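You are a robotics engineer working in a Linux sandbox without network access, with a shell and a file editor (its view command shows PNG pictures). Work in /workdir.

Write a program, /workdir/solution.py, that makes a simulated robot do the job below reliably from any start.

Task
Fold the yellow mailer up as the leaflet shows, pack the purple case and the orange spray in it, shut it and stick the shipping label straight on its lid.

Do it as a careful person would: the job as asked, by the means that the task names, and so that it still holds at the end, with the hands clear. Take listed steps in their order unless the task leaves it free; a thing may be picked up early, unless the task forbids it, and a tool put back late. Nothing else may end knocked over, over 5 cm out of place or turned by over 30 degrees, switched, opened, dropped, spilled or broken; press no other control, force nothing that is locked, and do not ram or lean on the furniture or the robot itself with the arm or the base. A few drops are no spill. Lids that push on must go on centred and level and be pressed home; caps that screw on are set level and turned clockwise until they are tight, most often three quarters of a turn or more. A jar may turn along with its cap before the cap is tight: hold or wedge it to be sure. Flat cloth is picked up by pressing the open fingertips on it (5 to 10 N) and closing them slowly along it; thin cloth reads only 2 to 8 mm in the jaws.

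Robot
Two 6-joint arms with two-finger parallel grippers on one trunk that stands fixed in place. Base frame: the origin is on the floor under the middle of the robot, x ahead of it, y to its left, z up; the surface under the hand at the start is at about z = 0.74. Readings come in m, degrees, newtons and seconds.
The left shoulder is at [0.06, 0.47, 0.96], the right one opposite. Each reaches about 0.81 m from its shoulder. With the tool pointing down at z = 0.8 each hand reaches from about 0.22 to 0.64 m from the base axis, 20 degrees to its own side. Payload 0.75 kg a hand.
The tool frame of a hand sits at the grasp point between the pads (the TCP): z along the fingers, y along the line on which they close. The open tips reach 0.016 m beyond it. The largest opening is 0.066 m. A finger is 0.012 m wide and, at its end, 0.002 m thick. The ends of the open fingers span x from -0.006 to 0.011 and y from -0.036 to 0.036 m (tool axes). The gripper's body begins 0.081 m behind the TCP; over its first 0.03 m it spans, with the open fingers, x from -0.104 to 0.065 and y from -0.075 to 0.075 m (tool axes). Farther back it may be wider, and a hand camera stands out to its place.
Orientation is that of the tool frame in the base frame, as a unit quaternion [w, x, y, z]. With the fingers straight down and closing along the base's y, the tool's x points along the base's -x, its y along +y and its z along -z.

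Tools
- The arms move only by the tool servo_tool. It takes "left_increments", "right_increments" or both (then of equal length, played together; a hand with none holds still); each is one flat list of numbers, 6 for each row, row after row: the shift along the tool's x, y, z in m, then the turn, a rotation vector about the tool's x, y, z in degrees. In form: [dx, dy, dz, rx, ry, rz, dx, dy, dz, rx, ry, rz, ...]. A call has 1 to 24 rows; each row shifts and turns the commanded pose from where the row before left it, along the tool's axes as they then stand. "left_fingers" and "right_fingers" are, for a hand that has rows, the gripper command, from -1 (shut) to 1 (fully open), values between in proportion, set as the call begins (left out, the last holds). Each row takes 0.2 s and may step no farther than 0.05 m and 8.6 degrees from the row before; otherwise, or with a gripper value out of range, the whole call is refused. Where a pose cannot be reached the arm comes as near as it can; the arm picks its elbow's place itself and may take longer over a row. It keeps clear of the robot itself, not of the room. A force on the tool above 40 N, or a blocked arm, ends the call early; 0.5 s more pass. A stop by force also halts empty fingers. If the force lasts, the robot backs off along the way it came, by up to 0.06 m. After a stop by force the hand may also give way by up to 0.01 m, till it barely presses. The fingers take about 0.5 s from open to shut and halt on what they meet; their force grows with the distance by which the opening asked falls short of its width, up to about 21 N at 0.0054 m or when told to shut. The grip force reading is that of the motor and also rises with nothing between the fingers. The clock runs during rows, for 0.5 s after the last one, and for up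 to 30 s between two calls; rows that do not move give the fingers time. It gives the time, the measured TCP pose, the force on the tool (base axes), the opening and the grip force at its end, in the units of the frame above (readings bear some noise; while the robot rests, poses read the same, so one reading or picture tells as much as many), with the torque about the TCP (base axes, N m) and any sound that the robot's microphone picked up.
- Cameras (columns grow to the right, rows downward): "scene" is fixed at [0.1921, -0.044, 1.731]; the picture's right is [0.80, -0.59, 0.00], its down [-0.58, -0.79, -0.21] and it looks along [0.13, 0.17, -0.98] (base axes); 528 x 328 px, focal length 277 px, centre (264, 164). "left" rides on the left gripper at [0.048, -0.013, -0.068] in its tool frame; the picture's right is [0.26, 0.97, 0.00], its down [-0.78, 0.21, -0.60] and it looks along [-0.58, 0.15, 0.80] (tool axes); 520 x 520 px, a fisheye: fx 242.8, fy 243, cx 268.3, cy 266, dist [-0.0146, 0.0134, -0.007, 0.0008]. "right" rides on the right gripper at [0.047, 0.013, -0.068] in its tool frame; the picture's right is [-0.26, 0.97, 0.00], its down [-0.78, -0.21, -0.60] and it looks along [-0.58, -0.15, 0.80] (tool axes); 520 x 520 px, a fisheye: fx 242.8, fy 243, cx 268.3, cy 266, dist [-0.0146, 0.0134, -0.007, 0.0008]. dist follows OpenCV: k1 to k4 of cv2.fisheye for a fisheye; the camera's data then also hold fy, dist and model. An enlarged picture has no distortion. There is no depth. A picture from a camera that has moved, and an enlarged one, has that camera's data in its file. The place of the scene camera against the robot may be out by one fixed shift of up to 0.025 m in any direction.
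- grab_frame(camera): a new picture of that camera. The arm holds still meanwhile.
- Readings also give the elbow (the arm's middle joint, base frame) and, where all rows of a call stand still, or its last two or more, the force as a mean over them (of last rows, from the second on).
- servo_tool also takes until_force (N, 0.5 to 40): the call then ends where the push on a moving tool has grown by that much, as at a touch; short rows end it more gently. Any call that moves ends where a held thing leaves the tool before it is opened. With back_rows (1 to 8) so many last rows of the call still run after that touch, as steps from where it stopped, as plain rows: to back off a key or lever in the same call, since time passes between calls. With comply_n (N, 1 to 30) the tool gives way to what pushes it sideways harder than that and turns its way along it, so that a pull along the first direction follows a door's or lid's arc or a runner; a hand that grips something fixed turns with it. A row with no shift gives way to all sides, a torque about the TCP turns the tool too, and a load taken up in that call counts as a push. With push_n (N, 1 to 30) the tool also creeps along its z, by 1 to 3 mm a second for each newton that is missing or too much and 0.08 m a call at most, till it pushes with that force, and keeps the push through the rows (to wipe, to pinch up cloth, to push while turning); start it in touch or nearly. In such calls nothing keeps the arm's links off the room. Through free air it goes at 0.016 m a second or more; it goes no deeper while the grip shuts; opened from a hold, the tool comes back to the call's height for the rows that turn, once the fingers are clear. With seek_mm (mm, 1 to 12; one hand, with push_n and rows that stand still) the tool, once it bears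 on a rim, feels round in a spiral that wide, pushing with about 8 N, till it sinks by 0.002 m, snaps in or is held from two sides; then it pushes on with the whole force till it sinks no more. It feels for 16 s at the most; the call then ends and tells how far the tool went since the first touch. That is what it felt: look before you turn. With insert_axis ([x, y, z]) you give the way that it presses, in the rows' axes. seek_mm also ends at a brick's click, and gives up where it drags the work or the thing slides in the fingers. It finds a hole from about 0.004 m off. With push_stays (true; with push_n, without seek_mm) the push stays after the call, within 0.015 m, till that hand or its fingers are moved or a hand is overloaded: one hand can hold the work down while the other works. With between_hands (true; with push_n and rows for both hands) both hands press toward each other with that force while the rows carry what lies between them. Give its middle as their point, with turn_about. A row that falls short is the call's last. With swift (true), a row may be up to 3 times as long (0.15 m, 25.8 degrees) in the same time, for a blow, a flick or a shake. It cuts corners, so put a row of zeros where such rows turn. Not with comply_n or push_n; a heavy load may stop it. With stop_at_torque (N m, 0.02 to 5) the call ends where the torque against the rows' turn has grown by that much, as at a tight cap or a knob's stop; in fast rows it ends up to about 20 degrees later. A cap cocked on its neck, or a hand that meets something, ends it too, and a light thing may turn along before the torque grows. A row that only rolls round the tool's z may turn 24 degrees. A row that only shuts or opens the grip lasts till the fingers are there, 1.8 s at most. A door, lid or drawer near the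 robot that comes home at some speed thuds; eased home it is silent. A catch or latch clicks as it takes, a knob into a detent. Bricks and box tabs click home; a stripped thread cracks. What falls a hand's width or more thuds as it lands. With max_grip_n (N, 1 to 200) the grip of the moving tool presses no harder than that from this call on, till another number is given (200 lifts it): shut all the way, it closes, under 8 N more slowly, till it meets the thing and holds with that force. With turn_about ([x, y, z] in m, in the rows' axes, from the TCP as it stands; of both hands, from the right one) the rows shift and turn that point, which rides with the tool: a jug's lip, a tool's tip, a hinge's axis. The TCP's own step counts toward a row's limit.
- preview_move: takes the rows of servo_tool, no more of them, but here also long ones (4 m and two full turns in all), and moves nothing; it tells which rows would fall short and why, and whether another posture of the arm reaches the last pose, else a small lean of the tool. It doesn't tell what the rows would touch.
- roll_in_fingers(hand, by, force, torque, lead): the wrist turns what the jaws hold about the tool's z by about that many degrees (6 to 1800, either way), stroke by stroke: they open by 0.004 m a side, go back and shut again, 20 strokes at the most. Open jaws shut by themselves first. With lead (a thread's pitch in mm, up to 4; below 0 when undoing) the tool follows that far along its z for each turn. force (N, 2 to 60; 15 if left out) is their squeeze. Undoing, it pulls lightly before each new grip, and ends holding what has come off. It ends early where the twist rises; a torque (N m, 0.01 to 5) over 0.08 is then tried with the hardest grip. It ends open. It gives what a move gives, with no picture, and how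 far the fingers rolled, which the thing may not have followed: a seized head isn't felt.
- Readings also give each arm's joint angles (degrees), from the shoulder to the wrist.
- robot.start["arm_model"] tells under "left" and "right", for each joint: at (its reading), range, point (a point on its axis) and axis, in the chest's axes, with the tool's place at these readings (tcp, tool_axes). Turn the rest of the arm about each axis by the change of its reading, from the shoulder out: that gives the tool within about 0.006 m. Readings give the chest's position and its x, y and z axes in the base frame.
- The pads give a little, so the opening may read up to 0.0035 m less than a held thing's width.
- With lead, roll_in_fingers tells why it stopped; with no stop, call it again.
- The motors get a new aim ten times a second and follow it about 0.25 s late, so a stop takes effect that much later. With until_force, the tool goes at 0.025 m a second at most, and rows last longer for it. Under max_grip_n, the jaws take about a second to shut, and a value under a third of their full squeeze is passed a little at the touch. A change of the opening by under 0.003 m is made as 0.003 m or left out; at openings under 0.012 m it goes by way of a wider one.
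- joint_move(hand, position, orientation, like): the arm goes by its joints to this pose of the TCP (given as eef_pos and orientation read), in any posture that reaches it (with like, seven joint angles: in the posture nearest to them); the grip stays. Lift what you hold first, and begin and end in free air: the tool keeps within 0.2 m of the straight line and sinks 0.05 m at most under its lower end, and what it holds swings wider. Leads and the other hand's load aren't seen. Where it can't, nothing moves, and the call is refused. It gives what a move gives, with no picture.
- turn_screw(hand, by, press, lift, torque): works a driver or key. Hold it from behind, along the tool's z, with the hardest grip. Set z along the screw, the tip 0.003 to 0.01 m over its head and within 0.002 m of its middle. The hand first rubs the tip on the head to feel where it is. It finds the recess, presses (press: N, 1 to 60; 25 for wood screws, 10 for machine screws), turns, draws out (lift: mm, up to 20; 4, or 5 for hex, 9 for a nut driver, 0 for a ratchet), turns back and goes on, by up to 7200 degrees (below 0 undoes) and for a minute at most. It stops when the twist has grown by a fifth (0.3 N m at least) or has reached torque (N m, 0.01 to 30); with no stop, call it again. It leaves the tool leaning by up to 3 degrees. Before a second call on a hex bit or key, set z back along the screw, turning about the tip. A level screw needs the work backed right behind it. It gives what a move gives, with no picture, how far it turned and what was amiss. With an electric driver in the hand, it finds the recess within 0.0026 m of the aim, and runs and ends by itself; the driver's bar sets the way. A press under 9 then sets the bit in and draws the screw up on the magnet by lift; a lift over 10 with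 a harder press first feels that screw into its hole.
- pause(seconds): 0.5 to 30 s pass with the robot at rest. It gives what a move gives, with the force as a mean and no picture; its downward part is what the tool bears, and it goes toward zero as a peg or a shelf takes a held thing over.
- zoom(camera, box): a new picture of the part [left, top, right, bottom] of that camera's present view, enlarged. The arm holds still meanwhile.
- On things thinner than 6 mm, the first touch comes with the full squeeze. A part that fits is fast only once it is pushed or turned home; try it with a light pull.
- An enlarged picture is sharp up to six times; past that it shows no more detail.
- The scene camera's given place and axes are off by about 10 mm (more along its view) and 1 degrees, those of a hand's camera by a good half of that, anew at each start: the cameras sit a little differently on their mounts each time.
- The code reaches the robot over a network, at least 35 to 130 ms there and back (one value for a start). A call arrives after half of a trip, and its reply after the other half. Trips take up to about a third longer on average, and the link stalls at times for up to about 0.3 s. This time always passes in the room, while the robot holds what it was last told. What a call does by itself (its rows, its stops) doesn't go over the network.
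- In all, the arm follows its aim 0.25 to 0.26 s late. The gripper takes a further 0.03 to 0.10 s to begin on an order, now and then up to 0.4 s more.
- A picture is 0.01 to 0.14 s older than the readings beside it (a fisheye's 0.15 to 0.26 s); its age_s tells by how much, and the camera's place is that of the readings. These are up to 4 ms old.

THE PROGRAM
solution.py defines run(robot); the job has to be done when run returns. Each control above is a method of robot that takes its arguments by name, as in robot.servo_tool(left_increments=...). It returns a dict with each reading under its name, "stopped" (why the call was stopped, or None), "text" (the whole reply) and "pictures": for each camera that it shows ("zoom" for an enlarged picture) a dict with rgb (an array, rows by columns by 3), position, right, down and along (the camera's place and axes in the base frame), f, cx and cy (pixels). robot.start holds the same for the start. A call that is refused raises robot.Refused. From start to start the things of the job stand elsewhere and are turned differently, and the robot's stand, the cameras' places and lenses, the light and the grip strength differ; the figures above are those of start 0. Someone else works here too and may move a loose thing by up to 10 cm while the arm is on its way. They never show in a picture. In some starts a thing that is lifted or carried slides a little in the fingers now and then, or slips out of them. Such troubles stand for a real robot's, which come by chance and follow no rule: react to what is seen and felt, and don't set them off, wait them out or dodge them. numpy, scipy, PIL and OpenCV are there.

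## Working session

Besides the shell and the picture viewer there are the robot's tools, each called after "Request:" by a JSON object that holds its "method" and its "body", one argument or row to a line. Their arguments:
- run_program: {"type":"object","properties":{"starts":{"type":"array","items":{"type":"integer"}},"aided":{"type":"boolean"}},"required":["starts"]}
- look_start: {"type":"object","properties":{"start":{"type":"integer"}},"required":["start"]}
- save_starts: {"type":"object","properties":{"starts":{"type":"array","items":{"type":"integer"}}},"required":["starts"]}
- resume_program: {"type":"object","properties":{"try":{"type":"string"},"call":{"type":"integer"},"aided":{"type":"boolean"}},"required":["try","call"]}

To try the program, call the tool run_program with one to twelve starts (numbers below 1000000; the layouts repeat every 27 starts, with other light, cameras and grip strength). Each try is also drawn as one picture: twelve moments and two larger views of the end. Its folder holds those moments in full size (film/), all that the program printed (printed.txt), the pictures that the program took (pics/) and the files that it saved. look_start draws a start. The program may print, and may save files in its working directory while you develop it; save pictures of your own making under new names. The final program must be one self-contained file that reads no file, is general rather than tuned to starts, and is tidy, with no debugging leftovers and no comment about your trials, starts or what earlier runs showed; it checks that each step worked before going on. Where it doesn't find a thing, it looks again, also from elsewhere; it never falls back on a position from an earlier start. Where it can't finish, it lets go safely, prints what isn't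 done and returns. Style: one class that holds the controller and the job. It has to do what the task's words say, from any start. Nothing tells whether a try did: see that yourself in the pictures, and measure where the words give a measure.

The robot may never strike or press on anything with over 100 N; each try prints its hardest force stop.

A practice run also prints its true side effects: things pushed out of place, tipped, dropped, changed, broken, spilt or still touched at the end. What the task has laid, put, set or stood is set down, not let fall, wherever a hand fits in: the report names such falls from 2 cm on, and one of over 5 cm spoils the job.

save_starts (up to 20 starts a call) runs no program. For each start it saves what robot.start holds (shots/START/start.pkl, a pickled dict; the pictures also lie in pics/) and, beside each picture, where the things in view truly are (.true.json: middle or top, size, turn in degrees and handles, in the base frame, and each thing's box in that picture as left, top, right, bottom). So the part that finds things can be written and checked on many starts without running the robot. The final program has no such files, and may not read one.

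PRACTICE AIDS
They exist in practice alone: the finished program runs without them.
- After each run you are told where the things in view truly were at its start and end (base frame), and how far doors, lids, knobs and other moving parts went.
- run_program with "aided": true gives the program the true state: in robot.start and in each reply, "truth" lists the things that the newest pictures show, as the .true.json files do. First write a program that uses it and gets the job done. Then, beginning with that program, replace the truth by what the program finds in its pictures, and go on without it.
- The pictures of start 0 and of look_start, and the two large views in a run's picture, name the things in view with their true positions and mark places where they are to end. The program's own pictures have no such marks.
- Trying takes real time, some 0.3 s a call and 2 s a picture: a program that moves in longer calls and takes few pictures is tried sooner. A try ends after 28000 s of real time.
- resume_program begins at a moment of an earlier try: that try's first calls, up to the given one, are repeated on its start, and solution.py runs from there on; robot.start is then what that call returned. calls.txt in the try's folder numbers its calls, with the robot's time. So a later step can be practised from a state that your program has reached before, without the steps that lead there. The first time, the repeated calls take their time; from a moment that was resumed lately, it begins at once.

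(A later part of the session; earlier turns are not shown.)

View /workdir/mont.png

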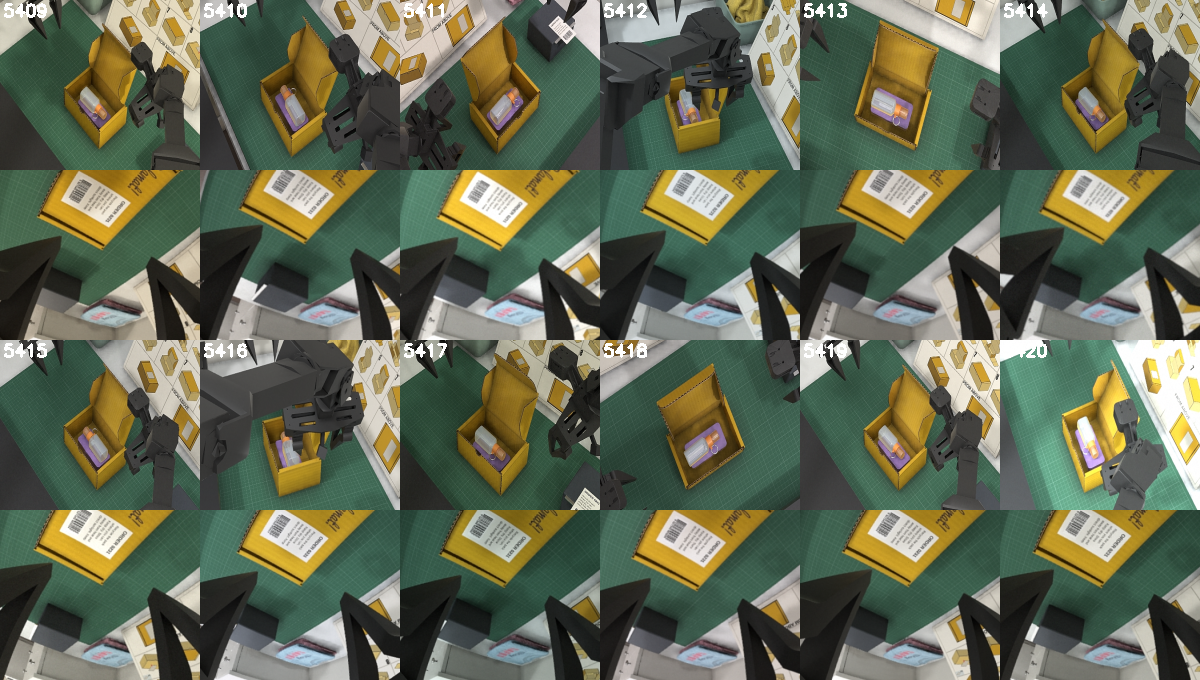

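Request:
{"method": "run_program", "body": {
  "starts": [5421,5422,5423,5424,5425,5426,5427,5428,5429]
}}

```text
start 5421: the program ran to its end; ended at 1225 s after 615 calls; force stops 0; side effects: none; picture: runs/109_start5421/film.png
truly, at the start (base frame, m): yellow mailer middle [0.25, 0.176, 0.749], turned -90.0 degrees; purple case middle [0.341, 0.502, 0.759], turned -169.0 degrees; yellow mailer inside top [0.254, 0.176, 0.751], turned -90.0 degrees; orange spray middle [0.489, 0.448, 0.765], turned -96.0 degrees; shipping label middle [0.36, -0.136, 0.823], turned -90.0 degrees; yellow mailer right back ear middle [0.339, 0.065, 0.749], turned to 0.0 degrees (shut 90.0, open 0.0); yellow mailer right lid wing middle [0.43, 0.076, 0.749], turned to 0.0 degrees (shut 90.0, open 0.0); label feeder middle [0.403, -0.136, 0.785], turned -90.0 degrees; yellow mailer right wall top middle [0.25, 0.021, 0.749], turned to -0.0 degrees (shut 90.0, open 0.0); yellow mailer right inner wall middle [0.25, -0.013, 0.749], turned to -0.0 degrees (shut 90.0, open 0.0); yellow mailer right outer wall middle [0.25, 0.056, 0.749], turned to 0.0 degrees (shut 90.0, open 0.0); yellow mailer back wall middle [0.341, 0.176, 0.749], turned to -0.0 degrees (shut 90.0, open 0.0); packing board middle [0.342, 0.176, 0.744], turned -90.0 degrees; yellow mailer lid middle [0.429, 0.176, 0.749], turned to 0.0 degrees (shut 90.0, open 0.0); yellow mailer right front ear middle [0.161, 0.065, 0.749], turned to -0.0 degrees (shut 90.0, open 0.0); yellow mailer tuck flap middle [0.515, 0.176, 0.749], turned to 0.0 degrees (shut 90.0, open 0.0)
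truly, at the end (base frame, m): yellow mailer middle [0.414, 0.096, 0.749], turned -87.0 degrees; purple case middle [0.408, 0.1, 0.762], turned -179.0 degrees; shipping label middle [0.362, -0.136, 0.823], turned -90.0 degrees; label feeder middle [0.405, -0.136, 0.785], turned -90.0 degrees; yellow mailer right lid wing middle [0.415, 0.021, 0.828], turned to 94.2 degrees (shut 90.0, open 0.0); yellow mailer left lid wing middle [0.407, 0.171, 0.828], turned to 95.2 degrees (shut 90.0, open 0.0); yellow mailer right wall top middle [0.418, 0.011, 0.813], turned to 82.2 degrees (shut 90.0, open 0.0); yellow mailer left wall top middle [0.41, 0.181, 0.813], turned to 84.9 degrees (shut 90.0, open 0.0); yellow mailer right outer wall middle [0.418, 0.008, 0.781], turned to 89.6 degrees (shut 90.0, open 0.0); yellow mailer left outer wall middle [0.409, 0.185, 0.781], turned to 89.6 degrees (shut 90.0, open 0.0); yellow mailer right inner wall middle [0.418, 0.015, 0.782], turned to 97.1 degrees (shut 90.0, open 0.0); yellow mailer left inner wall middle [0.41, 0.178, 0.782], turned to 94.4 degrees (shut 90.0, open 0.0); yellow mailer tuck flap middle [0.352, 0.093, 0.876], turned to 47.3 degrees (shut 90.0, open 0.0); yellow mailer lid middle [0.426, 0.097, 0.847], turned to 52.4 degrees (shut 90.0, open 0.0); packing board middle [0.344, 0.176, 0.744], turned -90.0 degrees; yellow mailer front wall middle [0.355, 0.093, 0.781], turned to 90.6 degrees (shut 90.0, open 0.0)
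truly, parts that move: yellow mailer right back ear turns from 90 (shut) to 0 (open) degrees: 0 at the start, -27.8 to 140.6 on the way, 89.5 at the end; yellow mailer right lid wing turns from 90 (shut) to 0 (open) degrees: 0 at the start, -4.2 to 160.1 on the way, 94.2 at the end; yellow mailer right wall top turns from 90 (shut) to 0 (open) degrees: -0 at the start, -0 to 99.8 on the way, 82.2 at the end; yellow mailer right inner wall turns from 90 (shut) to 0 (open) degrees: -0 at the start, -0 to 109.9 on the way, 97.1 at the end; yellow mailer right outer wall turns from 90 (shut) to 0 (open) degrees: 0 at the start, -0.1 to 90.5 on the way, 89.6 at the end; yellow mailer back wall turns from 90 (shut) to 0 (open) degrees: -0 at the start, -0 to 148.1 on the way, 91.2 at the end; yellow mailer lid turns from 90 (shut) to 0 (open) degrees: 0 at the start, -59.6 to 86.2 on the way, 52.4 at the end; yellow mailer right front ear turns from 90 (shut) to 0 (open) degrees: -0 at the start, -72.7 to 144.2 on the way, 89.5 at the end
Trouble in 'shut lid': the lid is not shut.
Trouble in 'shut lid': the lid is not shut.
Trouble in 'shut lid': the lid is not shut.
Not done: shut lid, stick label

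start 5422: the program ran to its end; ended at 1025 s after 543 calls; force stops 0; side effects: none; picture: runs/109_start5422/film.png
truly, at the start (base frame, m): yellow mailer middle [0.297, 0.086, 0.749], turned -90.0 degrees; purple case middle [0.444, 0.285, 0.759], turned 88.0 degrees; yellow mailer inside top [0.301, 0.086, 0.751], turned -90.0 degrees; orange spray middle [0.519, 0.436, 0.765], turned 104.0 degrees; shipping label middle [0.406, -0.226, 0.823], turned -90.0 degrees; yellow mailer right back ear middle [0.386, -0.025, 0.749], turned to 0.0 degrees (shut 90.0, open 0.0); yellow mailer right outer wall middle [0.296, -0.034, 0.749], turned to 0.0 degrees (shut 90.0, open 0.0); yellow mailer right wall top middle [0.296, -0.068, 0.749], turned to -0.0 degrees (shut 90.0, open 0.0); yellow mailer right inner wall middle [0.296, -0.103, 0.749], turned to -0.0 degrees (shut 90.0, open 0.0); yellow mailer back wall middle [0.387, 0.086, 0.749], turned to -0.0 degrees (shut 90.0, open 0.0); yellow mailer right lid wing middle [0.477, -0.014, 0.749], turned to 0.0 degrees (shut 90.0, open 0.0); packing board middle [0.389, 0.086, 0.744], turned -90.0 degrees; yellow mailer right front ear middle [0.207, -0.024, 0.749], turned to -0.0 degrees (shut 90.0, open 0.0); yellow mailer lid middle [0.476, 0.086, 0.749], turned to 0.0 degrees (shut 90.0, open 0.0); label feeder middle [0.449, -0.226, 0.785], turned -90.0 degrees; yellow mailer front wall middle [0.207, 0.087, 0.749], turned to 0.0 degrees (shut 90.0, open 0.0)
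truly, at the end (base frame, m): yellow mailer inside top [0.396, 0.089, 0.751], turned -89.0 degrees; shipping label middle [0.393, 0.069, 0.812], turned -89.0 degrees; yellow mailer right wall top middle [0.394, 0.004, 0.813], turned to 81.6 degrees (shut 90.0, open 0.0); yellow mailer left wall top middle [0.39, 0.174, 0.813], turned to 84.4 degrees (shut 90.0, open 0.0); yellow mailer right lid wing middle [0.395, 0.014, 0.787], turned to 95.7 degrees (shut 90.0, open 0.0); yellow mailer right outer wall middle [0.394, 0.0, 0.781], turned to 89.6 degrees (shut 90.0, open 0.0); yellow mailer right inner wall middle [0.394, 0.007, 0.782], turned to 97.7 degrees (shut 90.0, open 0.0); yellow mailer left outer wall middle [0.39, 0.177, 0.781], turned to 89.6 degrees (shut 90.0, open 0.0); yellow mailer left lid wing middle [0.391, 0.165, 0.787], turned to 93.2 degrees (shut 90.0, open 0.0); yellow mailer left inner wall middle [0.39, 0.17, 0.782], turned to 94.9 degrees (shut 90.0, open 0.0); yellow mailer lid middle [0.392, 0.089, 0.81], turned to 91.5 degrees (shut 90.0, open 0.0); yellow mailer front wall middle [0.333, 0.087, 0.781], turned to 89.5 degrees (shut 90.0, open 0.0); yellow mailer tuck flap middle [0.336, 0.087, 0.78], turned to 88.1 degrees (shut 90.0, open 0.0); yellow mailer back wall middle [0.45, 0.09, 0.781], turned to 90.8 degrees (shut 90.0, open 0.0); packing board middle [0.39, 0.086, 0.744], turned -90.0 degrees; label feeder middle [0.451, -0.226, 0.785], turned -90.0 degrees
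truly, parts that move: yellow mailer right back ear turns from 90 (shut) to 0 (open) degrees: 0 at the start, -25.5 to 145.6 on the way, 89.5 at the end; yellow mailer right outer wall turns from 90 (shut) to 0 (open) degrees: 0 at the start, -0.1 to 90.4 on the way, 89.6 at the end; yellow mailer right wall top turns from 90 (shut) to 0 (open) degrees: -0 at the start, -0 to 99.6 on the way, 81.6 at the end; yellow mailer right inner wall turns from 90 (shut) to 0 (open) degrees: -0 at the start, -0 to 109.2 on the way, 97.7 at the end; yellow mailer back wall turns from 90 (shut) to 0 (open) degrees: -0 at the start, -0 to 146.9 on the way, 90.8 at the end; yellow mailer right lid wing turns from 90 (shut) to 0 (open) degrees: 0 at the start, -1.5 to 162 on the way, 95.7 at the end; yellow mailer right front ear turns from 90 (shut) to 0 (open) degrees: -0 at the start, -64 to 140.8 on the way, 89.5 at the end; yellow mailer lid turns from 90 (shut) to 0 (open) degrees: 0 at the start, -54 to 91.5 on the way, 91.5 at the end
The mailer is folded, packed, shut and labelled.

start 5423: the program ran to its end; ended at 1033 s after 562 calls; force stops 0; side effects: none; picture: runs/109_start5423/film.png
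truly, at the start (base frame, m): yellow mailer middle [0.249, 0.081, 0.749], turned -90.0 degrees; purple case middle [0.438, 0.458, 0.759], turned 78.0 degrees; yellow mailer inside top [0.253, 0.081, 0.751], turned -90.0 degrees; orange spray middle [0.488, 0.353, 0.765], turned -96.0 degrees; shipping label middle [0.359, -0.231, 0.823], turned -90.0 degrees; yellow mailer right back ear middle [0.338, -0.031, 0.749], turned to 0.0 degrees (shut 90.0, open 0.0); yellow mailer right lid wing middle [0.429, -0.02, 0.749], turned to 0.0 degrees (shut 90.0, open 0.0); yellow mailer back wall middle [0.34, 0.081, 0.749], turned to -0.0 degrees (shut 90.0, open 0.0); packing board middle [0.341, 0.081, 0.744], turned -90.0 degrees; yellow mailer right outer wall middle [0.249, -0.039, 0.749], turned to 0.0 degrees (shut 90.0, open 0.0); yellow mailer lid middle [0.429, 0.081, 0.749], turned to 0.0 degrees (shut 90.0, open 0.0); yellow mailer right wall top middle [0.249, -0.074, 0.749], turned to -0.0 degrees (shut 90.0, open 0.0); yellow mailer right inner wall middle [0.249, -0.109, 0.749], turned to -0.0 degrees (shut 90.0, open 0.0); yellow mailer tuck flap middle [0.514, 0.08, 0.749], turned to 0.0 degrees (shut 90.0, open 0.0); yellow mailer right front ear middle [0.16, -0.03, 0.749], turned to -0.0 degrees (shut 90.0, open 0.0); label feeder middle [0.402, -0.231, 0.785], turned -90.0 degrees
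truly, at the end (base frame, m): yellow mailer inside top [0.393, 0.102, 0.751], turned -93.0 degrees; shipping label middle [0.388, 0.082, 0.812], turned -92.0 degrees; yellow mailer right wall top middle [0.385, 0.017, 0.813], turned to 82.6 degrees (shut 90.0, open 0.0); yellow mailer left wall top middle [0.393, 0.187, 0.813], turned to 88.4 degrees (shut 90.0, open 0.0); yellow mailer right lid wing middle [0.386, 0.026, 0.787], turned to 93.4 degrees (shut 90.0, open 0.0); yellow mailer right outer wall middle [0.384, 0.013, 0.781], turned to 89.6 degrees (shut 90.0, open 0.0); yellow mailer right inner wall middle [0.385, 0.021, 0.782], turned to 96.7 degrees (shut 90.0, open 0.0); yellow mailer left outer wall middle [0.393, 0.19, 0.781], turned to 89.6 degrees (shut 90.0, open 0.0); yellow mailer left lid wing middle [0.393, 0.178, 0.787], turned to 91.6 degrees (shut 90.0, open 0.0); yellow mailer left inner wall middle [0.393, 0.183, 0.782], turned to 90.9 degrees (shut 90.0, open 0.0); yellow mailer lid middle [0.389, 0.102, 0.81], turned to 91.5 degrees (shut 90.0, open 0.0); yellow mailer front wall middle [0.329, 0.105, 0.781], turned to 89.4 degrees (shut 90.0, open 0.0); yellow mailer tuck flap middle [0.333, 0.105, 0.78], turned to 88.1 degrees (shut 90.0, open 0.0); packing board middle [0.343, 0.08, 0.744], turned -90.0 degrees; yellow mailer back wall middle [0.447, 0.099, 0.781], turned to 90.8 degrees (shut 90.0, open 0.0); label feeder middle [0.403, -0.232, 0.785], turned -90.0 degrees
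truly, parts that move: yellow mailer right back ear turns from 90 (shut) to 0 (open) degrees: 0 at the start, -23 to 145.1 on the way, 89.5 at the end; yellow mailer right lid wing turns from 90 (shut) to 0 (open) degrees: 0 at the start, -2.5 to 159.3 on the way, 93.4 at the end; yellow mailer back wall turns from 90 (shut) to 0 (open) degrees: -0 at the start, -0 to 146 on the way, 90.8 at the end; yellow mailer right outer wall turns from 90 (shut) to 0 (open) degrees: 0 at the start, -0.1 to 90.4 on the way, 89.6 at the end; yellow mailer lid turns from 90 (shut) to 0 (open) degrees: 0 at the start, -54.6 to 91.5 on the way, 91.5 at the end; yellow mailer right wall top turns from 90 (shut) to 0 (open) degrees: -0 at the start, -0 to 99.6 on the way, 82.6 at the end; yellow mailer right inner wall turns from 90 (shut) to 0 (open) degrees: -0 at the start, -0 to 104.2 on the way, 96.7 at the end; yellow mailer tuck flap turns from 90 (shut) to 0 (open) degrees: 0 at the start, -4.8 to 115.1 on the way, 88.1 at the end
The mailer is folded, packed, shut and labelled.

start 5424: the program ran to its end; ended at 1027 s after 535 calls; force stops 0; side effects: none; picture: runs/109_start5424/film.png
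truly, at the start (base frame, m): yellow mailer middle [0.25, 0.126, 0.749], turned -90.0 degrees; purple case middle [0.359, 0.489, 0.759], turned 33.0 degrees; yellow mailer inside top [0.254, 0.126, 0.751], turned -90.0 degrees; orange spray middle [0.489, 0.398, 0.765], turned -96.0 degrees; shipping label middle [0.36, -0.186, 0.823], turned -90.0 degrees; yellow mailer right outer wall middle [0.25, 0.006, 0.749], turned to 0.0 degrees (shut 90.0, open 0.0); yellow mailer right back ear middle [0.339, 0.015, 0.749], turned to 0.0 degrees (shut 90.0, open 0.0); yellow mailer right wall top middle [0.25, -0.029, 0.749], turned to -0.0 degrees (shut 90.0, open 0.0); yellow mailer back wall middle [0.341, 0.126, 0.749], turned to -0.0 degrees (shut 90.0, open 0.0); yellow mailer right inner wall middle [0.25, -0.063, 0.749], turned to -0.0 degrees (shut 90.0, open 0.0); packing board middle [0.342, 0.126, 0.744], turned -90.0 degrees; yellow mailer right front ear middle [0.161, 0.015, 0.749], turned to -0.0 degrees (shut 90.0, open 0.0); yellow mailer right lid wing middle [0.43, 0.026, 0.749], turned to 0.0 degrees (shut 90.0, open 0.0); yellow mailer front wall middle [0.16, 0.126, 0.749], turned to 0.0 degrees (shut 90.0, open 0.0); yellow mailer lid middle [0.429, 0.126, 0.749], turned to 0.0 degrees (shut 90.0, open 0.0); yellow mailer left back ear middle [0.339, 0.237, 0.749], turned to 0.0 degrees (shut 90.0, open 0.0)
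truly, at the end (base frame, m): yellow mailer inside top [0.399, 0.09, 0.751], turned -89.0 degrees; shipping label middle [0.396, 0.069, 0.812], turned -90.0 degrees; yellow mailer right wall top middle [0.395, 0.004, 0.813], turned to 82.1 degrees (shut 90.0, open 0.0); yellow mailer left wall top middle [0.394, 0.175, 0.813], turned to 88.7 degrees (shut 90.0, open 0.0); yellow mailer right lid wing middle [0.396, 0.015, 0.787], turned to 94.9 degrees (shut 90.0, open 0.0); yellow mailer right outer wall middle [0.396, 0.001, 0.781], turned to 89.6 degrees (shut 90.0, open 0.0); yellow mailer right inner wall middle [0.395, 0.008, 0.782], turned to 97.2 degrees (shut 90.0, open 0.0); yellow mailer left outer wall middle [0.394, 0.178, 0.781], turned to 89.6 degrees (shut 90.0, open 0.0); yellow mailer left lid wing middle [0.395, 0.165, 0.787], turned to 93.2 degrees (shut 90.0, open 0.0); yellow mailer left inner wall middle [0.394, 0.171, 0.782], turned to 90.6 degrees (shut 90.0, open 0.0); yellow mailer lid middle [0.395, 0.09, 0.81], turned to 91.5 degrees (shut 90.0, open 0.0); label feeder middle [0.404, -0.186, 0.785], turned -90.0 degrees; yellow mailer front wall middle [0.335, 0.089, 0.781], turned to 89.4 degrees (shut 90.0, open 0.0); yellow mailer tuck flap middle [0.338, 0.089, 0.78], turned to 88.1 degrees (shut 90.0, open 0.0); yellow mailer back wall middle [0.453, 0.09, 0.781], turned to 90.8 degrees (shut 90.0, open 0.0); packing board middle [0.344, 0.126, 0.744], turned -90.0 degrees
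truly, parts that move: yellow mailer right outer wall turns from 90 (shut) to 0 (open) degrees: 0 at the start, -0.1 to 90.5 on the way, 89.6 at the end; yellow mailer right back ear turns from 90 (shut) to 0 (open) degrees: 0 at the start, -27.2 to 144.5 on the way, 89.5 at the end; yellow mailer right wall top turns from 90 (shut) to 0 (open) degrees: -0 at the start, -0 to 99.6 on the way, 82.1 at the end; yellow mailer back wall turns from 90 (shut) to 0 (open) degrees: -0 at the start, -0 to 147.5 on the way, 90.8 at the end; yellow mailer right inner wall turns from 90 (shut) to 0 (open) degrees: -0 at the start, -0 to 109.5 on the way, 97.2 at the end; yellow mailer right front ear turns from 90 (shut) to 0 (open) degrees: -0 at the start, -68.4 to 140.7 on the way, 89.5 at the end; yellow mailer right lid wing turns from 90 (shut) to 0 (open) degrees: 0 at the start, -2.7 to 159.8 on the way, 94.9 at the end; yellow mailer front wall turns from 90 (shut) to 0 (open) degrees: 0 at the start, 0 to 159.6 on the way, 89.4 at the end
The mailer is folded, packed, shut and labelled.

start 5425: the program ran to its end; ended at 1022 s after 545 calls; force stops 0; side effects: none; picture: runs/109_start5425/film.png
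truly, at the start (base frame, m): yellow mailer middle [0.35, 0.126, 0.749], turned -90.0 degrees; purple case middle [0.366, 0.393, 0.759], turned -88.0 degrees; yellow mailer inside top [0.354, 0.126, 0.751], turned -90.0 degrees; orange spray middle [0.589, 0.398, 0.765], turned -96.0 degrees; shipping label middle [0.46, -0.186, 0.823], turned -90.0 degrees; yellow mailer right outer wall middle [0.35, 0.006, 0.749], turned to 0.0 degrees (shut 90.0, open 0.0); yellow mailer right wall top middle [0.35, -0.029, 0.749], turned to -0.0 degrees (shut 90.0, open 0.0); yellow mailer right inner wall middle [0.35, -0.063, 0.749], turned to -0.0 degrees (shut 90.0, open 0.0); yellow mailer right back ear middle [0.439, 0.015, 0.749], turned to 0.0 degrees (shut 90.0, open 0.0); yellow mailer right front ear middle [0.261, 0.015, 0.749], turned to -0.0 degrees (shut 90.0, open 0.0); yellow mailer back wall middle [0.441, 0.126, 0.749], turned to -0.0 degrees (shut 90.0, open 0.0); yellow mailer front wall middle [0.26, 0.126, 0.749], turned to 0.0 degrees (shut 90.0, open 0.0); packing board middle [0.442, 0.126, 0.744], turned -90.0 degrees; yellow mailer left inner wall middle [0.35, 0.315, 0.749], turned to -0.0 degrees (shut 90.0, open 0.0); yellow mailer right lid wing middle [0.53, 0.026, 0.749], turned to 0.0 degrees (shut 90.0, open 0.0); yellow mailer left wall top middle [0.35, 0.281, 0.749], turned to -0.0 degrees (shut 90.0, open 0.0)
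truly, at the end (base frame, m): yellow mailer inside top [0.4, 0.093, 0.751], turned -88.0 degrees; shipping label middle [0.397, 0.072, 0.812], turned -88.0 degrees; yellow mailer right wall top middle [0.398, 0.007, 0.813], turned to 82.0 degrees (shut 90.0, open 0.0); yellow mailer left wall top middle [0.393, 0.178, 0.813], turned to 88.0 degrees (shut 90.0, open 0.0); yellow mailer right lid wing middle [0.399, 0.017, 0.787], turned to 94.1 degrees (shut 90.0, open 0.0); yellow mailer right outer wall middle [0.398, 0.004, 0.781], turned to 89.6 degrees (shut 90.0, open 0.0); yellow mailer right inner wall middle [0.398, 0.011, 0.782], turned to 97.3 degrees (shut 90.0, open 0.0); yellow mailer left outer wall middle [0.393, 0.181, 0.781], turned to 89.6 degrees (shut 90.0, open 0.0); yellow mailer left lid wing middle [0.394, 0.168, 0.787], turned to 94.3 degrees (shut 90.0, open 0.0); yellow mailer left inner wall middle [0.393, 0.174, 0.782], turned to 91.3 degrees (shut 90.0, open 0.0); yellow mailer lid middle [0.396, 0.092, 0.81], turned to 91.5 degrees (shut 90.0, open 0.0); yellow mailer front wall middle [0.336, 0.091, 0.781], turned to 89.6 degrees (shut 90.0, open 0.0); yellow mailer tuck flap middle [0.339, 0.091, 0.78], turned to 88.1 degrees (shut 90.0, open 0.0); yellow mailer back wall middle [0.454, 0.094, 0.781], turned to 90.8 degrees (shut 90.0, open 0.0); packing board middle [0.443, 0.126, 0.744], turned -90.0 degrees; label feeder middle [0.504, -0.186, 0.785], turned -90.0 degrees
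truly, parts that move: yellow mailer right outer wall turns from 90 (shut) to 0 (open) degrees: 0 at the start, -0.1 to 90.5 on the way, 89.6 at the end; yellow mailer right wall top turns from 90 (shut) to 0 (open) degrees: -0 at the start, -0 to 99.7 on the way, 82 at the end; yellow mailer right inner wall turns from 90 (shut) to 0 (open) degrees: -0 at the start, -0 to 105 on the way, 97.3 at the end; yellow mailer right back ear turns from 90 (shut) to 0 (open) degrees: 0 at the start, -21.9 to 142.1 on the way, 89.5 at the end; yellow mailer right front ear turns from 90 (shut) to 0 (open) degrees: -0 at the start, -63.7 to 139.9 on the way, 89.5 at the end; yellow mailer back wall turns from 90 (shut) to 0 (open) degrees: -0 at the start, -0 to 145.7 on the way, 90.8 at the end; yellow mailer front wall turns from 90 (shut) to 0 (open) degrees: 0 at the start, 0 to 158.1 on the way, 89.6 at the end; yellow mailer left inner wall turns from 90 (shut) to 0 (open) degrees: -0 at the start, -0 to 110.6 on the way, 91.3 at the end
The mailer is folded, packed, shut and labelled.

start 5426: the program ran to its end; ended at 1014 s after 529 calls; force stops 0; side effects: none; picture: runs/109_start5426/film.png
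truly, at the start (base frame, m): yellow mailer middle [0.3, 0.076, 0.749], turned -90.0 degrees; purple case middle [0.375, 0.376, 0.759], turned -166.0 degrees; yellow mailer inside top [0.304, 0.076, 0.751], turned -90.0 degrees; orange spray middle [0.539, 0.349, 0.765], turned -96.0 degrees; shipping label middle [0.41, -0.236, 0.823], turned -90.0 degrees; yellow mailer right outer wall middle [0.3, -0.044, 0.749], turned to 0.0 degrees (shut 90.0, open 0.0); yellow mailer right wall top middle [0.3, -0.079, 0.749], turned to -0.0 degrees (shut 90.0, open 0.0); yellow mailer right front ear middle [0.211, -0.035, 0.749], turned to -0.0 degrees (shut 90.0, open 0.0); yellow mailer right inner wall middle [0.3, -0.113, 0.749], turned to -0.0 degrees (shut 90.0, open 0.0); yellow mailer left inner wall middle [0.3, 0.265, 0.749], turned to -0.0 degrees (shut 90.0, open 0.0); yellow mailer right back ear middle [0.389, -0.035, 0.749], turned to 0.0 degrees (shut 90.0, open 0.0); yellow mailer front wall middle [0.21, 0.076, 0.749], turned to 0.0 degrees (shut 90.0, open 0.0); yellow mailer left wall top middle [0.3, 0.231, 0.749], turned to -0.0 degrees (shut 90.0, open 0.0); yellow mailer left back ear middle [0.389, 0.187, 0.749], turned to 0.0 degrees (shut 90.0, open 0.0); yellow mailer back wall middle [0.391, 0.076, 0.749], turned to -0.0 degrees (shut 90.0, open 0.0); packing board middle [0.392, 0.076, 0.744], turned -90.0 degrees
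truly, at the end (base frame, m): yellow mailer inside top [0.393, 0.08, 0.751], turned -91.0 degrees; shipping label middle [0.388, 0.061, 0.812], turned -91.0 degrees; yellow mailer right wall top middle [0.387, -0.005, 0.813], turned to 87.7 degrees (shut 90.0, open 0.0); yellow mailer left wall top middle [0.39, 0.165, 0.813], turned to 88.9 degrees (shut 90.0, open 0.0); yellow mailer right lid wing middle [0.389, 0.005, 0.787], turned to 93.3 degrees (shut 90.0, open 0.0); yellow mailer right outer wall middle [0.387, -0.008, 0.781], turned to 89.6 degrees (shut 90.0, open 0.0); yellow mailer right inner wall middle [0.387, -0.001, 0.782], turned to 91.6 degrees (shut 90.0, open 0.0); yellow mailer left outer wall middle [0.39, 0.169, 0.781], turned to 89.6 degrees (shut 90.0, open 0.0); yellow mailer left lid wing middle [0.391, 0.156, 0.787], turned to 93.4 degrees (shut 90.0, open 0.0); yellow mailer left inner wall middle [0.39, 0.162, 0.782], turned to 90.4 degrees (shut 90.0, open 0.0); yellow mailer lid middle [0.389, 0.08, 0.81], turned to 91.5 degrees (shut 90.0, open 0.0); yellow mailer front wall middle [0.329, 0.081, 0.781], turned to 89.6 degrees (shut 90.0, open 0.0); yellow mailer tuck flap middle [0.332, 0.081, 0.78], turned to 88.1 degrees (shut 90.0, open 0.0); yellow mailer back wall middle [0.447, 0.079, 0.781], turned to 90.8 degrees (shut 90.0, open 0.0); packing board middle [0.393, 0.076, 0.744], turned -90.0 degrees; label feeder middle [0.455, -0.236, 0.785], turned -90.0 degrees
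truly, parts that move: yellow mailer right outer wall turns from 90 (shut) to 0 (open) degrees: 0 at the start, -0.1 to 90.5 on the way, 89.6 at the end; yellow mailer right wall top turns from 90 (shut) to 0 (open) degrees: -0 at the start, -0 to 99.6 on the way, 87.7 at the end; yellow mailer right front ear turns from 90 (shut) to 0 (open) degrees: -0 at the start, -70.4 to 143.1 on the way, 89.5 at the end; yellow mailer right inner wall turns from 90 (shut) to 0 (open) degrees: -0 at the start, -0 to 110.9 on the way, 91.6 at the end; yellow mailer left inner wall turns from 90 (shut) to 0 (open) degrees: -0 at the start, -0 to 110.5 on the way, 90.4 at the end; yellow mailer right back ear turns from 90 (shut) to 0 (open) degrees: 0 at the start, -21.2 to 145.6 on the way, 89.5 at the end; yellow mailer front wall turns from 90 (shut) to 0 (open) degrees: 0 at the start, 0 to 160.2 on the way, 89.6 at the end; yellow mailer left wall top turns from 90 (shut) to 0 (open) degrees: -0 at the start, -0 to 99.7 on the way, 88.9 at the end
The mailer is folded, packed, shut and labelled.

start 5427: the program ran to its end; ended at 1006 s after 542 calls; force stops 0; side effects: none; picture: runs/109_start5427/film.png
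truly, at the start (base frame, m): yellow mailer middle [0.3, 0.076, 0.749], turned -90.0 degrees; purple case middle [0.306, 0.376, 0.759], turned -174.0 degrees; yellow mailer inside top [0.304, 0.076, 0.751], turned -90.0 degrees; orange spray middle [0.539, 0.348, 0.765], turned -96.0 degrees; shipping label middle [0.41, -0.236, 0.823], turned -90.0 degrees; yellow mailer right back ear middle [0.389, -0.035, 0.749], turned to 0.0 degrees (shut 90.0, open 0.0); yellow mailer right outer wall middle [0.3, -0.044, 0.749], turned to 0.0 degrees (shut 90.0, open 0.0); yellow mailer right wall top middle [0.3, -0.079, 0.749], turned to -0.0 degrees (shut 90.0, open 0.0); yellow mailer back wall middle [0.391, 0.076, 0.749], turned to -0.0 degrees (shut 90.0, open 0.0); yellow mailer right inner wall middle [0.3, -0.113, 0.749], turned to -0.0 degrees (shut 90.0, open 0.0); packing board middle [0.392, 0.076, 0.744], turned -90.0 degrees; yellow mailer right lid wing middle [0.48, -0.024, 0.749], turned to 0.0 degrees (shut 90.0, open 0.0); yellow mailer right front ear middle [0.211, -0.035, 0.749], turned to -0.0 degrees (shut 90.0, open 0.0); yellow mailer lid middle [0.479, 0.076, 0.749], turned to 0.0 degrees (shut 90.0, open 0.0); yellow mailer front wall middle [0.21, 0.076, 0.749], turned to 0.0 degrees (shut 90.0, open 0.0); yellow mailer left back ear middle [0.389, 0.187, 0.749], turned to 0.0 degrees (shut 90.0, open 0.0)
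truly, at the end (base frame, m): yellow mailer middle [0.393, 0.087, 0.749], turned -92.0 degrees; purple case middle [0.392, 0.091, 0.762], turned 178.0 degrees; shipping label middle [0.394, 0.067, 0.822], turned -97.0 degrees; yellow mailer right wall top middle [0.39, 0.001, 0.813], turned to 82.5 degrees (shut 90.0, open 0.0); yellow mailer left wall top middle [0.396, 0.172, 0.813], turned to 89.5 degrees (shut 90.0, open 0.0); yellow mailer right lid wing middle [0.39, 0.011, 0.796], turned to 93.1 degrees (shut 90.0, open 0.0); yellow mailer right outer wall middle [0.39, -0.002, 0.781], turned to 89.6 degrees (shut 90.0, open 0.0); yellow mailer right inner wall middle [0.39, 0.005, 0.782], turned to 96.8 degrees (shut 90.0, open 0.0); yellow mailer left lid wing middle [0.395, 0.162, 0.796], turned to 94.4 degrees (shut 90.0, open 0.0); yellow mailer left outer wall middle [0.396, 0.175, 0.781], turned to 89.6 degrees (shut 90.0, open 0.0); yellow mailer left inner wall middle [0.395, 0.168, 0.782], turned to 89.9 degrees (shut 90.0, open 0.0); yellow mailer lid middle [0.396, 0.087, 0.819], turned to 84.1 degrees (shut 90.0, open 0.0); yellow mailer tuck flap middle [0.338, 0.088, 0.798], turned to 94.4 degrees (shut 90.0, open 0.0); yellow mailer front wall middle [0.334, 0.089, 0.781], turned to 89.6 degrees (shut 90.0, open 0.0); yellow mailer back wall middle [0.452, 0.085, 0.781], turned to 89.0 degrees (shut 90.0, open 0.0); packing board middle [0.394, 0.076, 0.744], turned -90.0 degrees
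truly, parts that move: yellow mailer right back ear turns from 90 (shut) to 0 (open) degrees: 0 at the start, -27.8 to 143.4 on the way, 89.5 at the end; yellow mailer right outer wall turns from 90 (shut) to 0 (open) degrees: 0 at the start, -0.1 to 90.5 on the way, 89.6 at the end; yellow mailer right wall top turns from 90 (shut) to 0 (open) degrees: -0 at the start, -0 to 99.6 on the way, 82.5 at the end; yellow mailer back wall turns from 90 (shut) to 0 (open) degrees: -0 at the start, -0 to 147.6 on the way, 89 at the end; yellow mailer right inner wall turns from 90 (shut) to 0 (open) degrees: -0 at the start, -0 to 108.3 on the way, 96.8 at the end; yellow mailer right lid wing turns from 90 (shut) to 0 (open) degrees: 0 at the start, -1.5 to 159.8 on the way, 93.1 at the end; yellow mailer right front ear turns from 90 (shut) to 0 (open) degrees: -0 at the start, -69 to 143.6 on the way, 89.5 at the end; yellow mailer lid turns from 90 (shut) to 0 (open) degrees: 0 at the start, -54.2 to 85.2 on the way, 84.1 at the end
The mailer is folded, packed, shut and labelled.

start 5428: the program ran to its end; ended at 1048 s after 551 calls; force stops 1, the hardest at 40 N; side effects: none; picture: runs/109_start5428/film.png
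truly, at the start (base frame, m): yellow mailer middle [0.3, 0.076, 0.749], turned -90.0 degrees; purple case middle [0.345, 0.369, 0.759], turned 180.0 degrees; yellow mailer inside top [0.304, 0.076, 0.751], turned -90.0 degrees; orange spray middle [0.531, 0.421, 0.765], turned 62.0 degrees; shipping label middle [0.41, -0.236, 0.823], turned -90.0 degrees; yellow mailer right back ear middle [0.389, -0.035, 0.749], turned to 0.0 degrees (shut 90.0, open 0.0); yellow mailer right outer wall middle [0.3, -0.044, 0.749], turned to 0.0 degrees (shut 90.0, open 0.0); yellow mailer back wall middle [0.391, 0.076, 0.749], turned to -0.0 degrees (shut 90.0, open 0.0); packing board middle [0.392, 0.076, 0.744], turned -90.0 degrees; yellow mailer right wall top middle [0.3, -0.079, 0.749], turned to -0.0 degrees (shut 90.0, open 0.0); yellow mailer right lid wing middle [0.48, -0.024, 0.749], turned to 0.0 degrees (shut 90.0, open 0.0); yellow mailer right inner wall middle [0.3, -0.113, 0.749], turned to -0.0 degrees (shut 90.0, open 0.0); yellow mailer lid middle [0.479, 0.076, 0.749], turned to 0.0 degrees (shut 90.0, open 0.0); yellow mailer right front ear middle [0.211, -0.035, 0.749], turned to -0.0 degrees (shut 90.0, open 0.0); yellow mailer front wall middle [0.21, 0.076, 0.749], turned to 0.0 degrees (shut 90.0, open 0.0); yellow mailer left back ear middle [0.389, 0.187, 0.749], turned to 0.0 degrees (shut 90.0, open 0.0)
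truly, at the end (base frame, m): yellow mailer inside top [0.397, 0.088, 0.751], turned -90.0 degrees; shipping label middle [0.393, 0.067, 0.812], turned -89.0 degrees; yellow mailer right wall top middle [0.393, 0.003, 0.813], turned to 82.3 degrees (shut 90.0, open 0.0); yellow mailer left wall top middle [0.393, 0.173, 0.813], turned to 89.1 degrees (shut 90.0, open 0.0); yellow mailer right lid wing middle [0.394, 0.013, 0.787], turned to 95.2 degrees (shut 90.0, open 0.0); yellow mailer right outer wall middle [0.393, -0.001, 0.781], turned to 89.6 degrees (shut 90.0, open 0.0); yellow mailer right inner wall middle [0.393, 0.006, 0.782], turned to 97.0 degrees (shut 90.0, open 0.0); yellow mailer left outer wall middle [0.393, 0.176, 0.781], turned to 89.6 degrees (shut 90.0, open 0.0); yellow mailer left lid wing middle [0.394, 0.163, 0.787], turned to 93.3 degrees (shut 90.0, open 0.0); yellow mailer left inner wall middle [0.393, 0.169, 0.782], turned to 90.3 degrees (shut 90.0, open 0.0); yellow mailer lid middle [0.394, 0.088, 0.81], turned to 91.5 degrees (shut 90.0, open 0.0); yellow mailer front wall middle [0.334, 0.087, 0.781], turned to 89.6 degrees (shut 90.0, open 0.0); yellow mailer tuck flap middle [0.337, 0.087, 0.78], turned to 88.1 degrees (shut 90.0, open 0.0); packing board middle [0.393, 0.076, 0.744], turned -90.0 degrees; yellow mailer back wall middle [0.452, 0.088, 0.781], turned to 90.8 degrees (shut 90.0, open 0.0); label feeder middle [0.454, -0.236, 0.785], turned -90.0 degrees
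truly, parts that move: yellow mailer right back ear turns from 90 (shut) to 0 (open) degrees: 0 at the start, -23.7 to 142.1 on the way, 89.5 at the end; yellow mailer right outer wall turns from 90 (shut) to 0 (open) degrees: 0 at the start, -0.1 to 90.4 on the way, 89.6 at the end; yellow mailer back wall turns from 90 (shut) to 0 (open) degrees: -0 at the start, -0 to 146.3 on the way, 90.8 at the end; yellow mailer right wall top turns from 90 (shut) to 0 (open) degrees: -0 at the start, -0 to 99.7 on the way, 82.3 at the end; yellow mailer right lid wing turns from 90 (shut) to 0 (open) degrees: 0 at the start, -1.5 to 162.4 on the way, 95.2 at the end; yellow mailer right inner wall turns from 90 (shut) to 0 (open) degrees: -0 at the start, -0.1 to 107.4 on the way, 97 at the end; yellow mailer lid turns from 90 (shut) to 0 (open) degrees: 0 at the start, -54.9 to 91.5 on the way, 91.5 at the end; yellow mailer right front ear turns from 90 (shut) to 0 (open) degrees: -0 at the start, -64.3 to 142.8 on the way, 89.5 at the end
Trouble in 'pack case': stopped in row 9 (left hand): the force on the tool passed its limit at 40 N (the readings are from after the stop); the commanded pose is now the measured one.
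The mailer is folded, packed, shut and labelled.

start 5429: the program ran to its end; ended at 999 s after 533 calls; force stops 0; side effects: none; picture: runs/109_start5429/film.png
truly, at the start (base frame, m): yellow mailer middle [0.3, 0.076, 0.749], turned -90.0 degrees; purple case middle [0.307, 0.372, 0.759], turned -17.0 degrees; yellow mailer inside top [0.304, 0.076, 0.751], turned -90.0 degrees; orange spray middle [0.541, 0.451, 0.765], turned -10.0 degrees; shipping label middle [0.41, -0.236, 0.823], turned -90.0 degrees; yellow mailer right back ear middle [0.389, -0.035, 0.749], turned to 0.0 degrees (shut 90.0, open 0.0); yellow mailer right outer wall middle [0.3, -0.044, 0.749], turned to 0.0 degrees (shut 90.0, open 0.0); yellow mailer right wall top middle [0.3, -0.079, 0.749], turned to -0.0 degrees (shut 90.0, open 0.0); yellow mailer right inner wall middle [0.3, -0.113, 0.749], turned to -0.0 degrees (shut 90.0, open 0.0); yellow mailer back wall middle [0.391, 0.076, 0.749], turned to -0.0 degrees (shut 90.0, open 0.0); yellow mailer right front ear middle [0.211, -0.035, 0.749], turned to -0.0 degrees (shut 90.0, open 0.0); yellow mailer right lid wing middle [0.48, -0.024, 0.749], turned to 0.0 degrees (shut 90.0, open 0.0); packing board middle [0.392, 0.076, 0.744], turned -90.0 degrees; yellow mailer lid middle [0.479, 0.076, 0.749], turned to 0.0 degrees (shut 90.0, open 0.0); yellow mailer front wall middle [0.21, 0.076, 0.749], turned to 0.0 degrees (shut 90.0, open 0.0); yellow mailer left inner wall middle [0.3, 0.265, 0.749], turned to -0.0 degrees (shut 90.0, open 0.0)
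truly, at the end (base frame, m): yellow mailer inside top [0.394, 0.082, 0.751], turned -90.0 degrees; shipping label middle [0.389, 0.064, 0.812], turned -91.0 degrees; yellow mailer right wall top middle [0.389, -0.003, 0.813], turned to 85.9 degrees (shut 90.0, open 0.0); yellow mailer left wall top middle [0.39, 0.168, 0.813], turned to 82.6 degrees (shut 90.0, open 0.0); yellow mailer right lid wing middle [0.39, 0.007, 0.787], turned to 94.9 degrees (shut 90.0, open 0.0); yellow mailer right outer wall middle [0.389, -0.006, 0.781], turned to 89.6 degrees (shut 90.0, open 0.0); yellow mailer right inner wall middle [0.389, 0.001, 0.782], turned to 93.4 degrees (shut 90.0, open 0.0); yellow mailer left outer wall middle [0.39, 0.171, 0.781], turned to 89.6 degrees (shut 90.0, open 0.0); yellow mailer left inner wall middle [0.39, 0.164, 0.782], turned to 96.7 degrees (shut 90.0, open 0.0); yellow mailer left lid wing middle [0.391, 0.157, 0.787], turned to 95.5 degrees (shut 90.0, open 0.0); yellow mailer lid middle [0.391, 0.082, 0.81], turned to 91.5 degrees (shut 90.0, open 0.0); yellow mailer front wall middle [0.331, 0.083, 0.781], turned to 89.6 degrees (shut 90.0, open 0.0); yellow mailer tuck flap middle [0.334, 0.083, 0.78], turned to 88.1 degrees (shut 90.0, open 0.0); yellow mailer back wall middle [0.448, 0.082, 0.781], turned to 90.8 degrees (shut 90.0, open 0.0); packing board middle [0.394, 0.076, 0.744], turned -90.0 degrees; label feeder middle [0.455, -0.236, 0.785], turned -90.0 degrees
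truly, parts that move: yellow mailer right back ear turns from 90 (shut) to 0 (open) degrees: 0 at the start, -23.4 to 147.4 on the way, 89.5 at the end; yellow mailer right outer wall turns from 90 (shut) to 0 (open) degrees: 0 at the start, -0.3 to 90.5 on the way, 89.6 at the end; yellow mailer right wall top turns from 90 (shut) to 0 (open) degrees: -0 at the start, -0 to 99.6 on the way, 85.9 at the end; yellow mailer right inner wall turns from 90 (shut) to 0 (open) degrees: -0 at the start, -0 to 108.3 on the way, 93.4 at the end; yellow mailer back wall turns from 90 (shut) to 0 (open) degrees: -0 at the start, -0 to 146.2 on the way, 90.8 at the end; yellow mailer right front ear turns from 90 (shut) to 0 (open) degrees: -0 at the start, -62.6 to 142.4 on the way, 89.5 at the end; yellow mailer right lid wing turns from 90 (shut) to 0 (open) degrees: 0 at the start, -1.5 to 160.2 on the way, 94.9 at the end; yellow mailer lid turns from 90 (shut) to 0 (open) degrees: 0 at the start, -54.1 to 91.5 on the way, 91.5 at the end
The mailer is folded, packed, shut and labelled.
```

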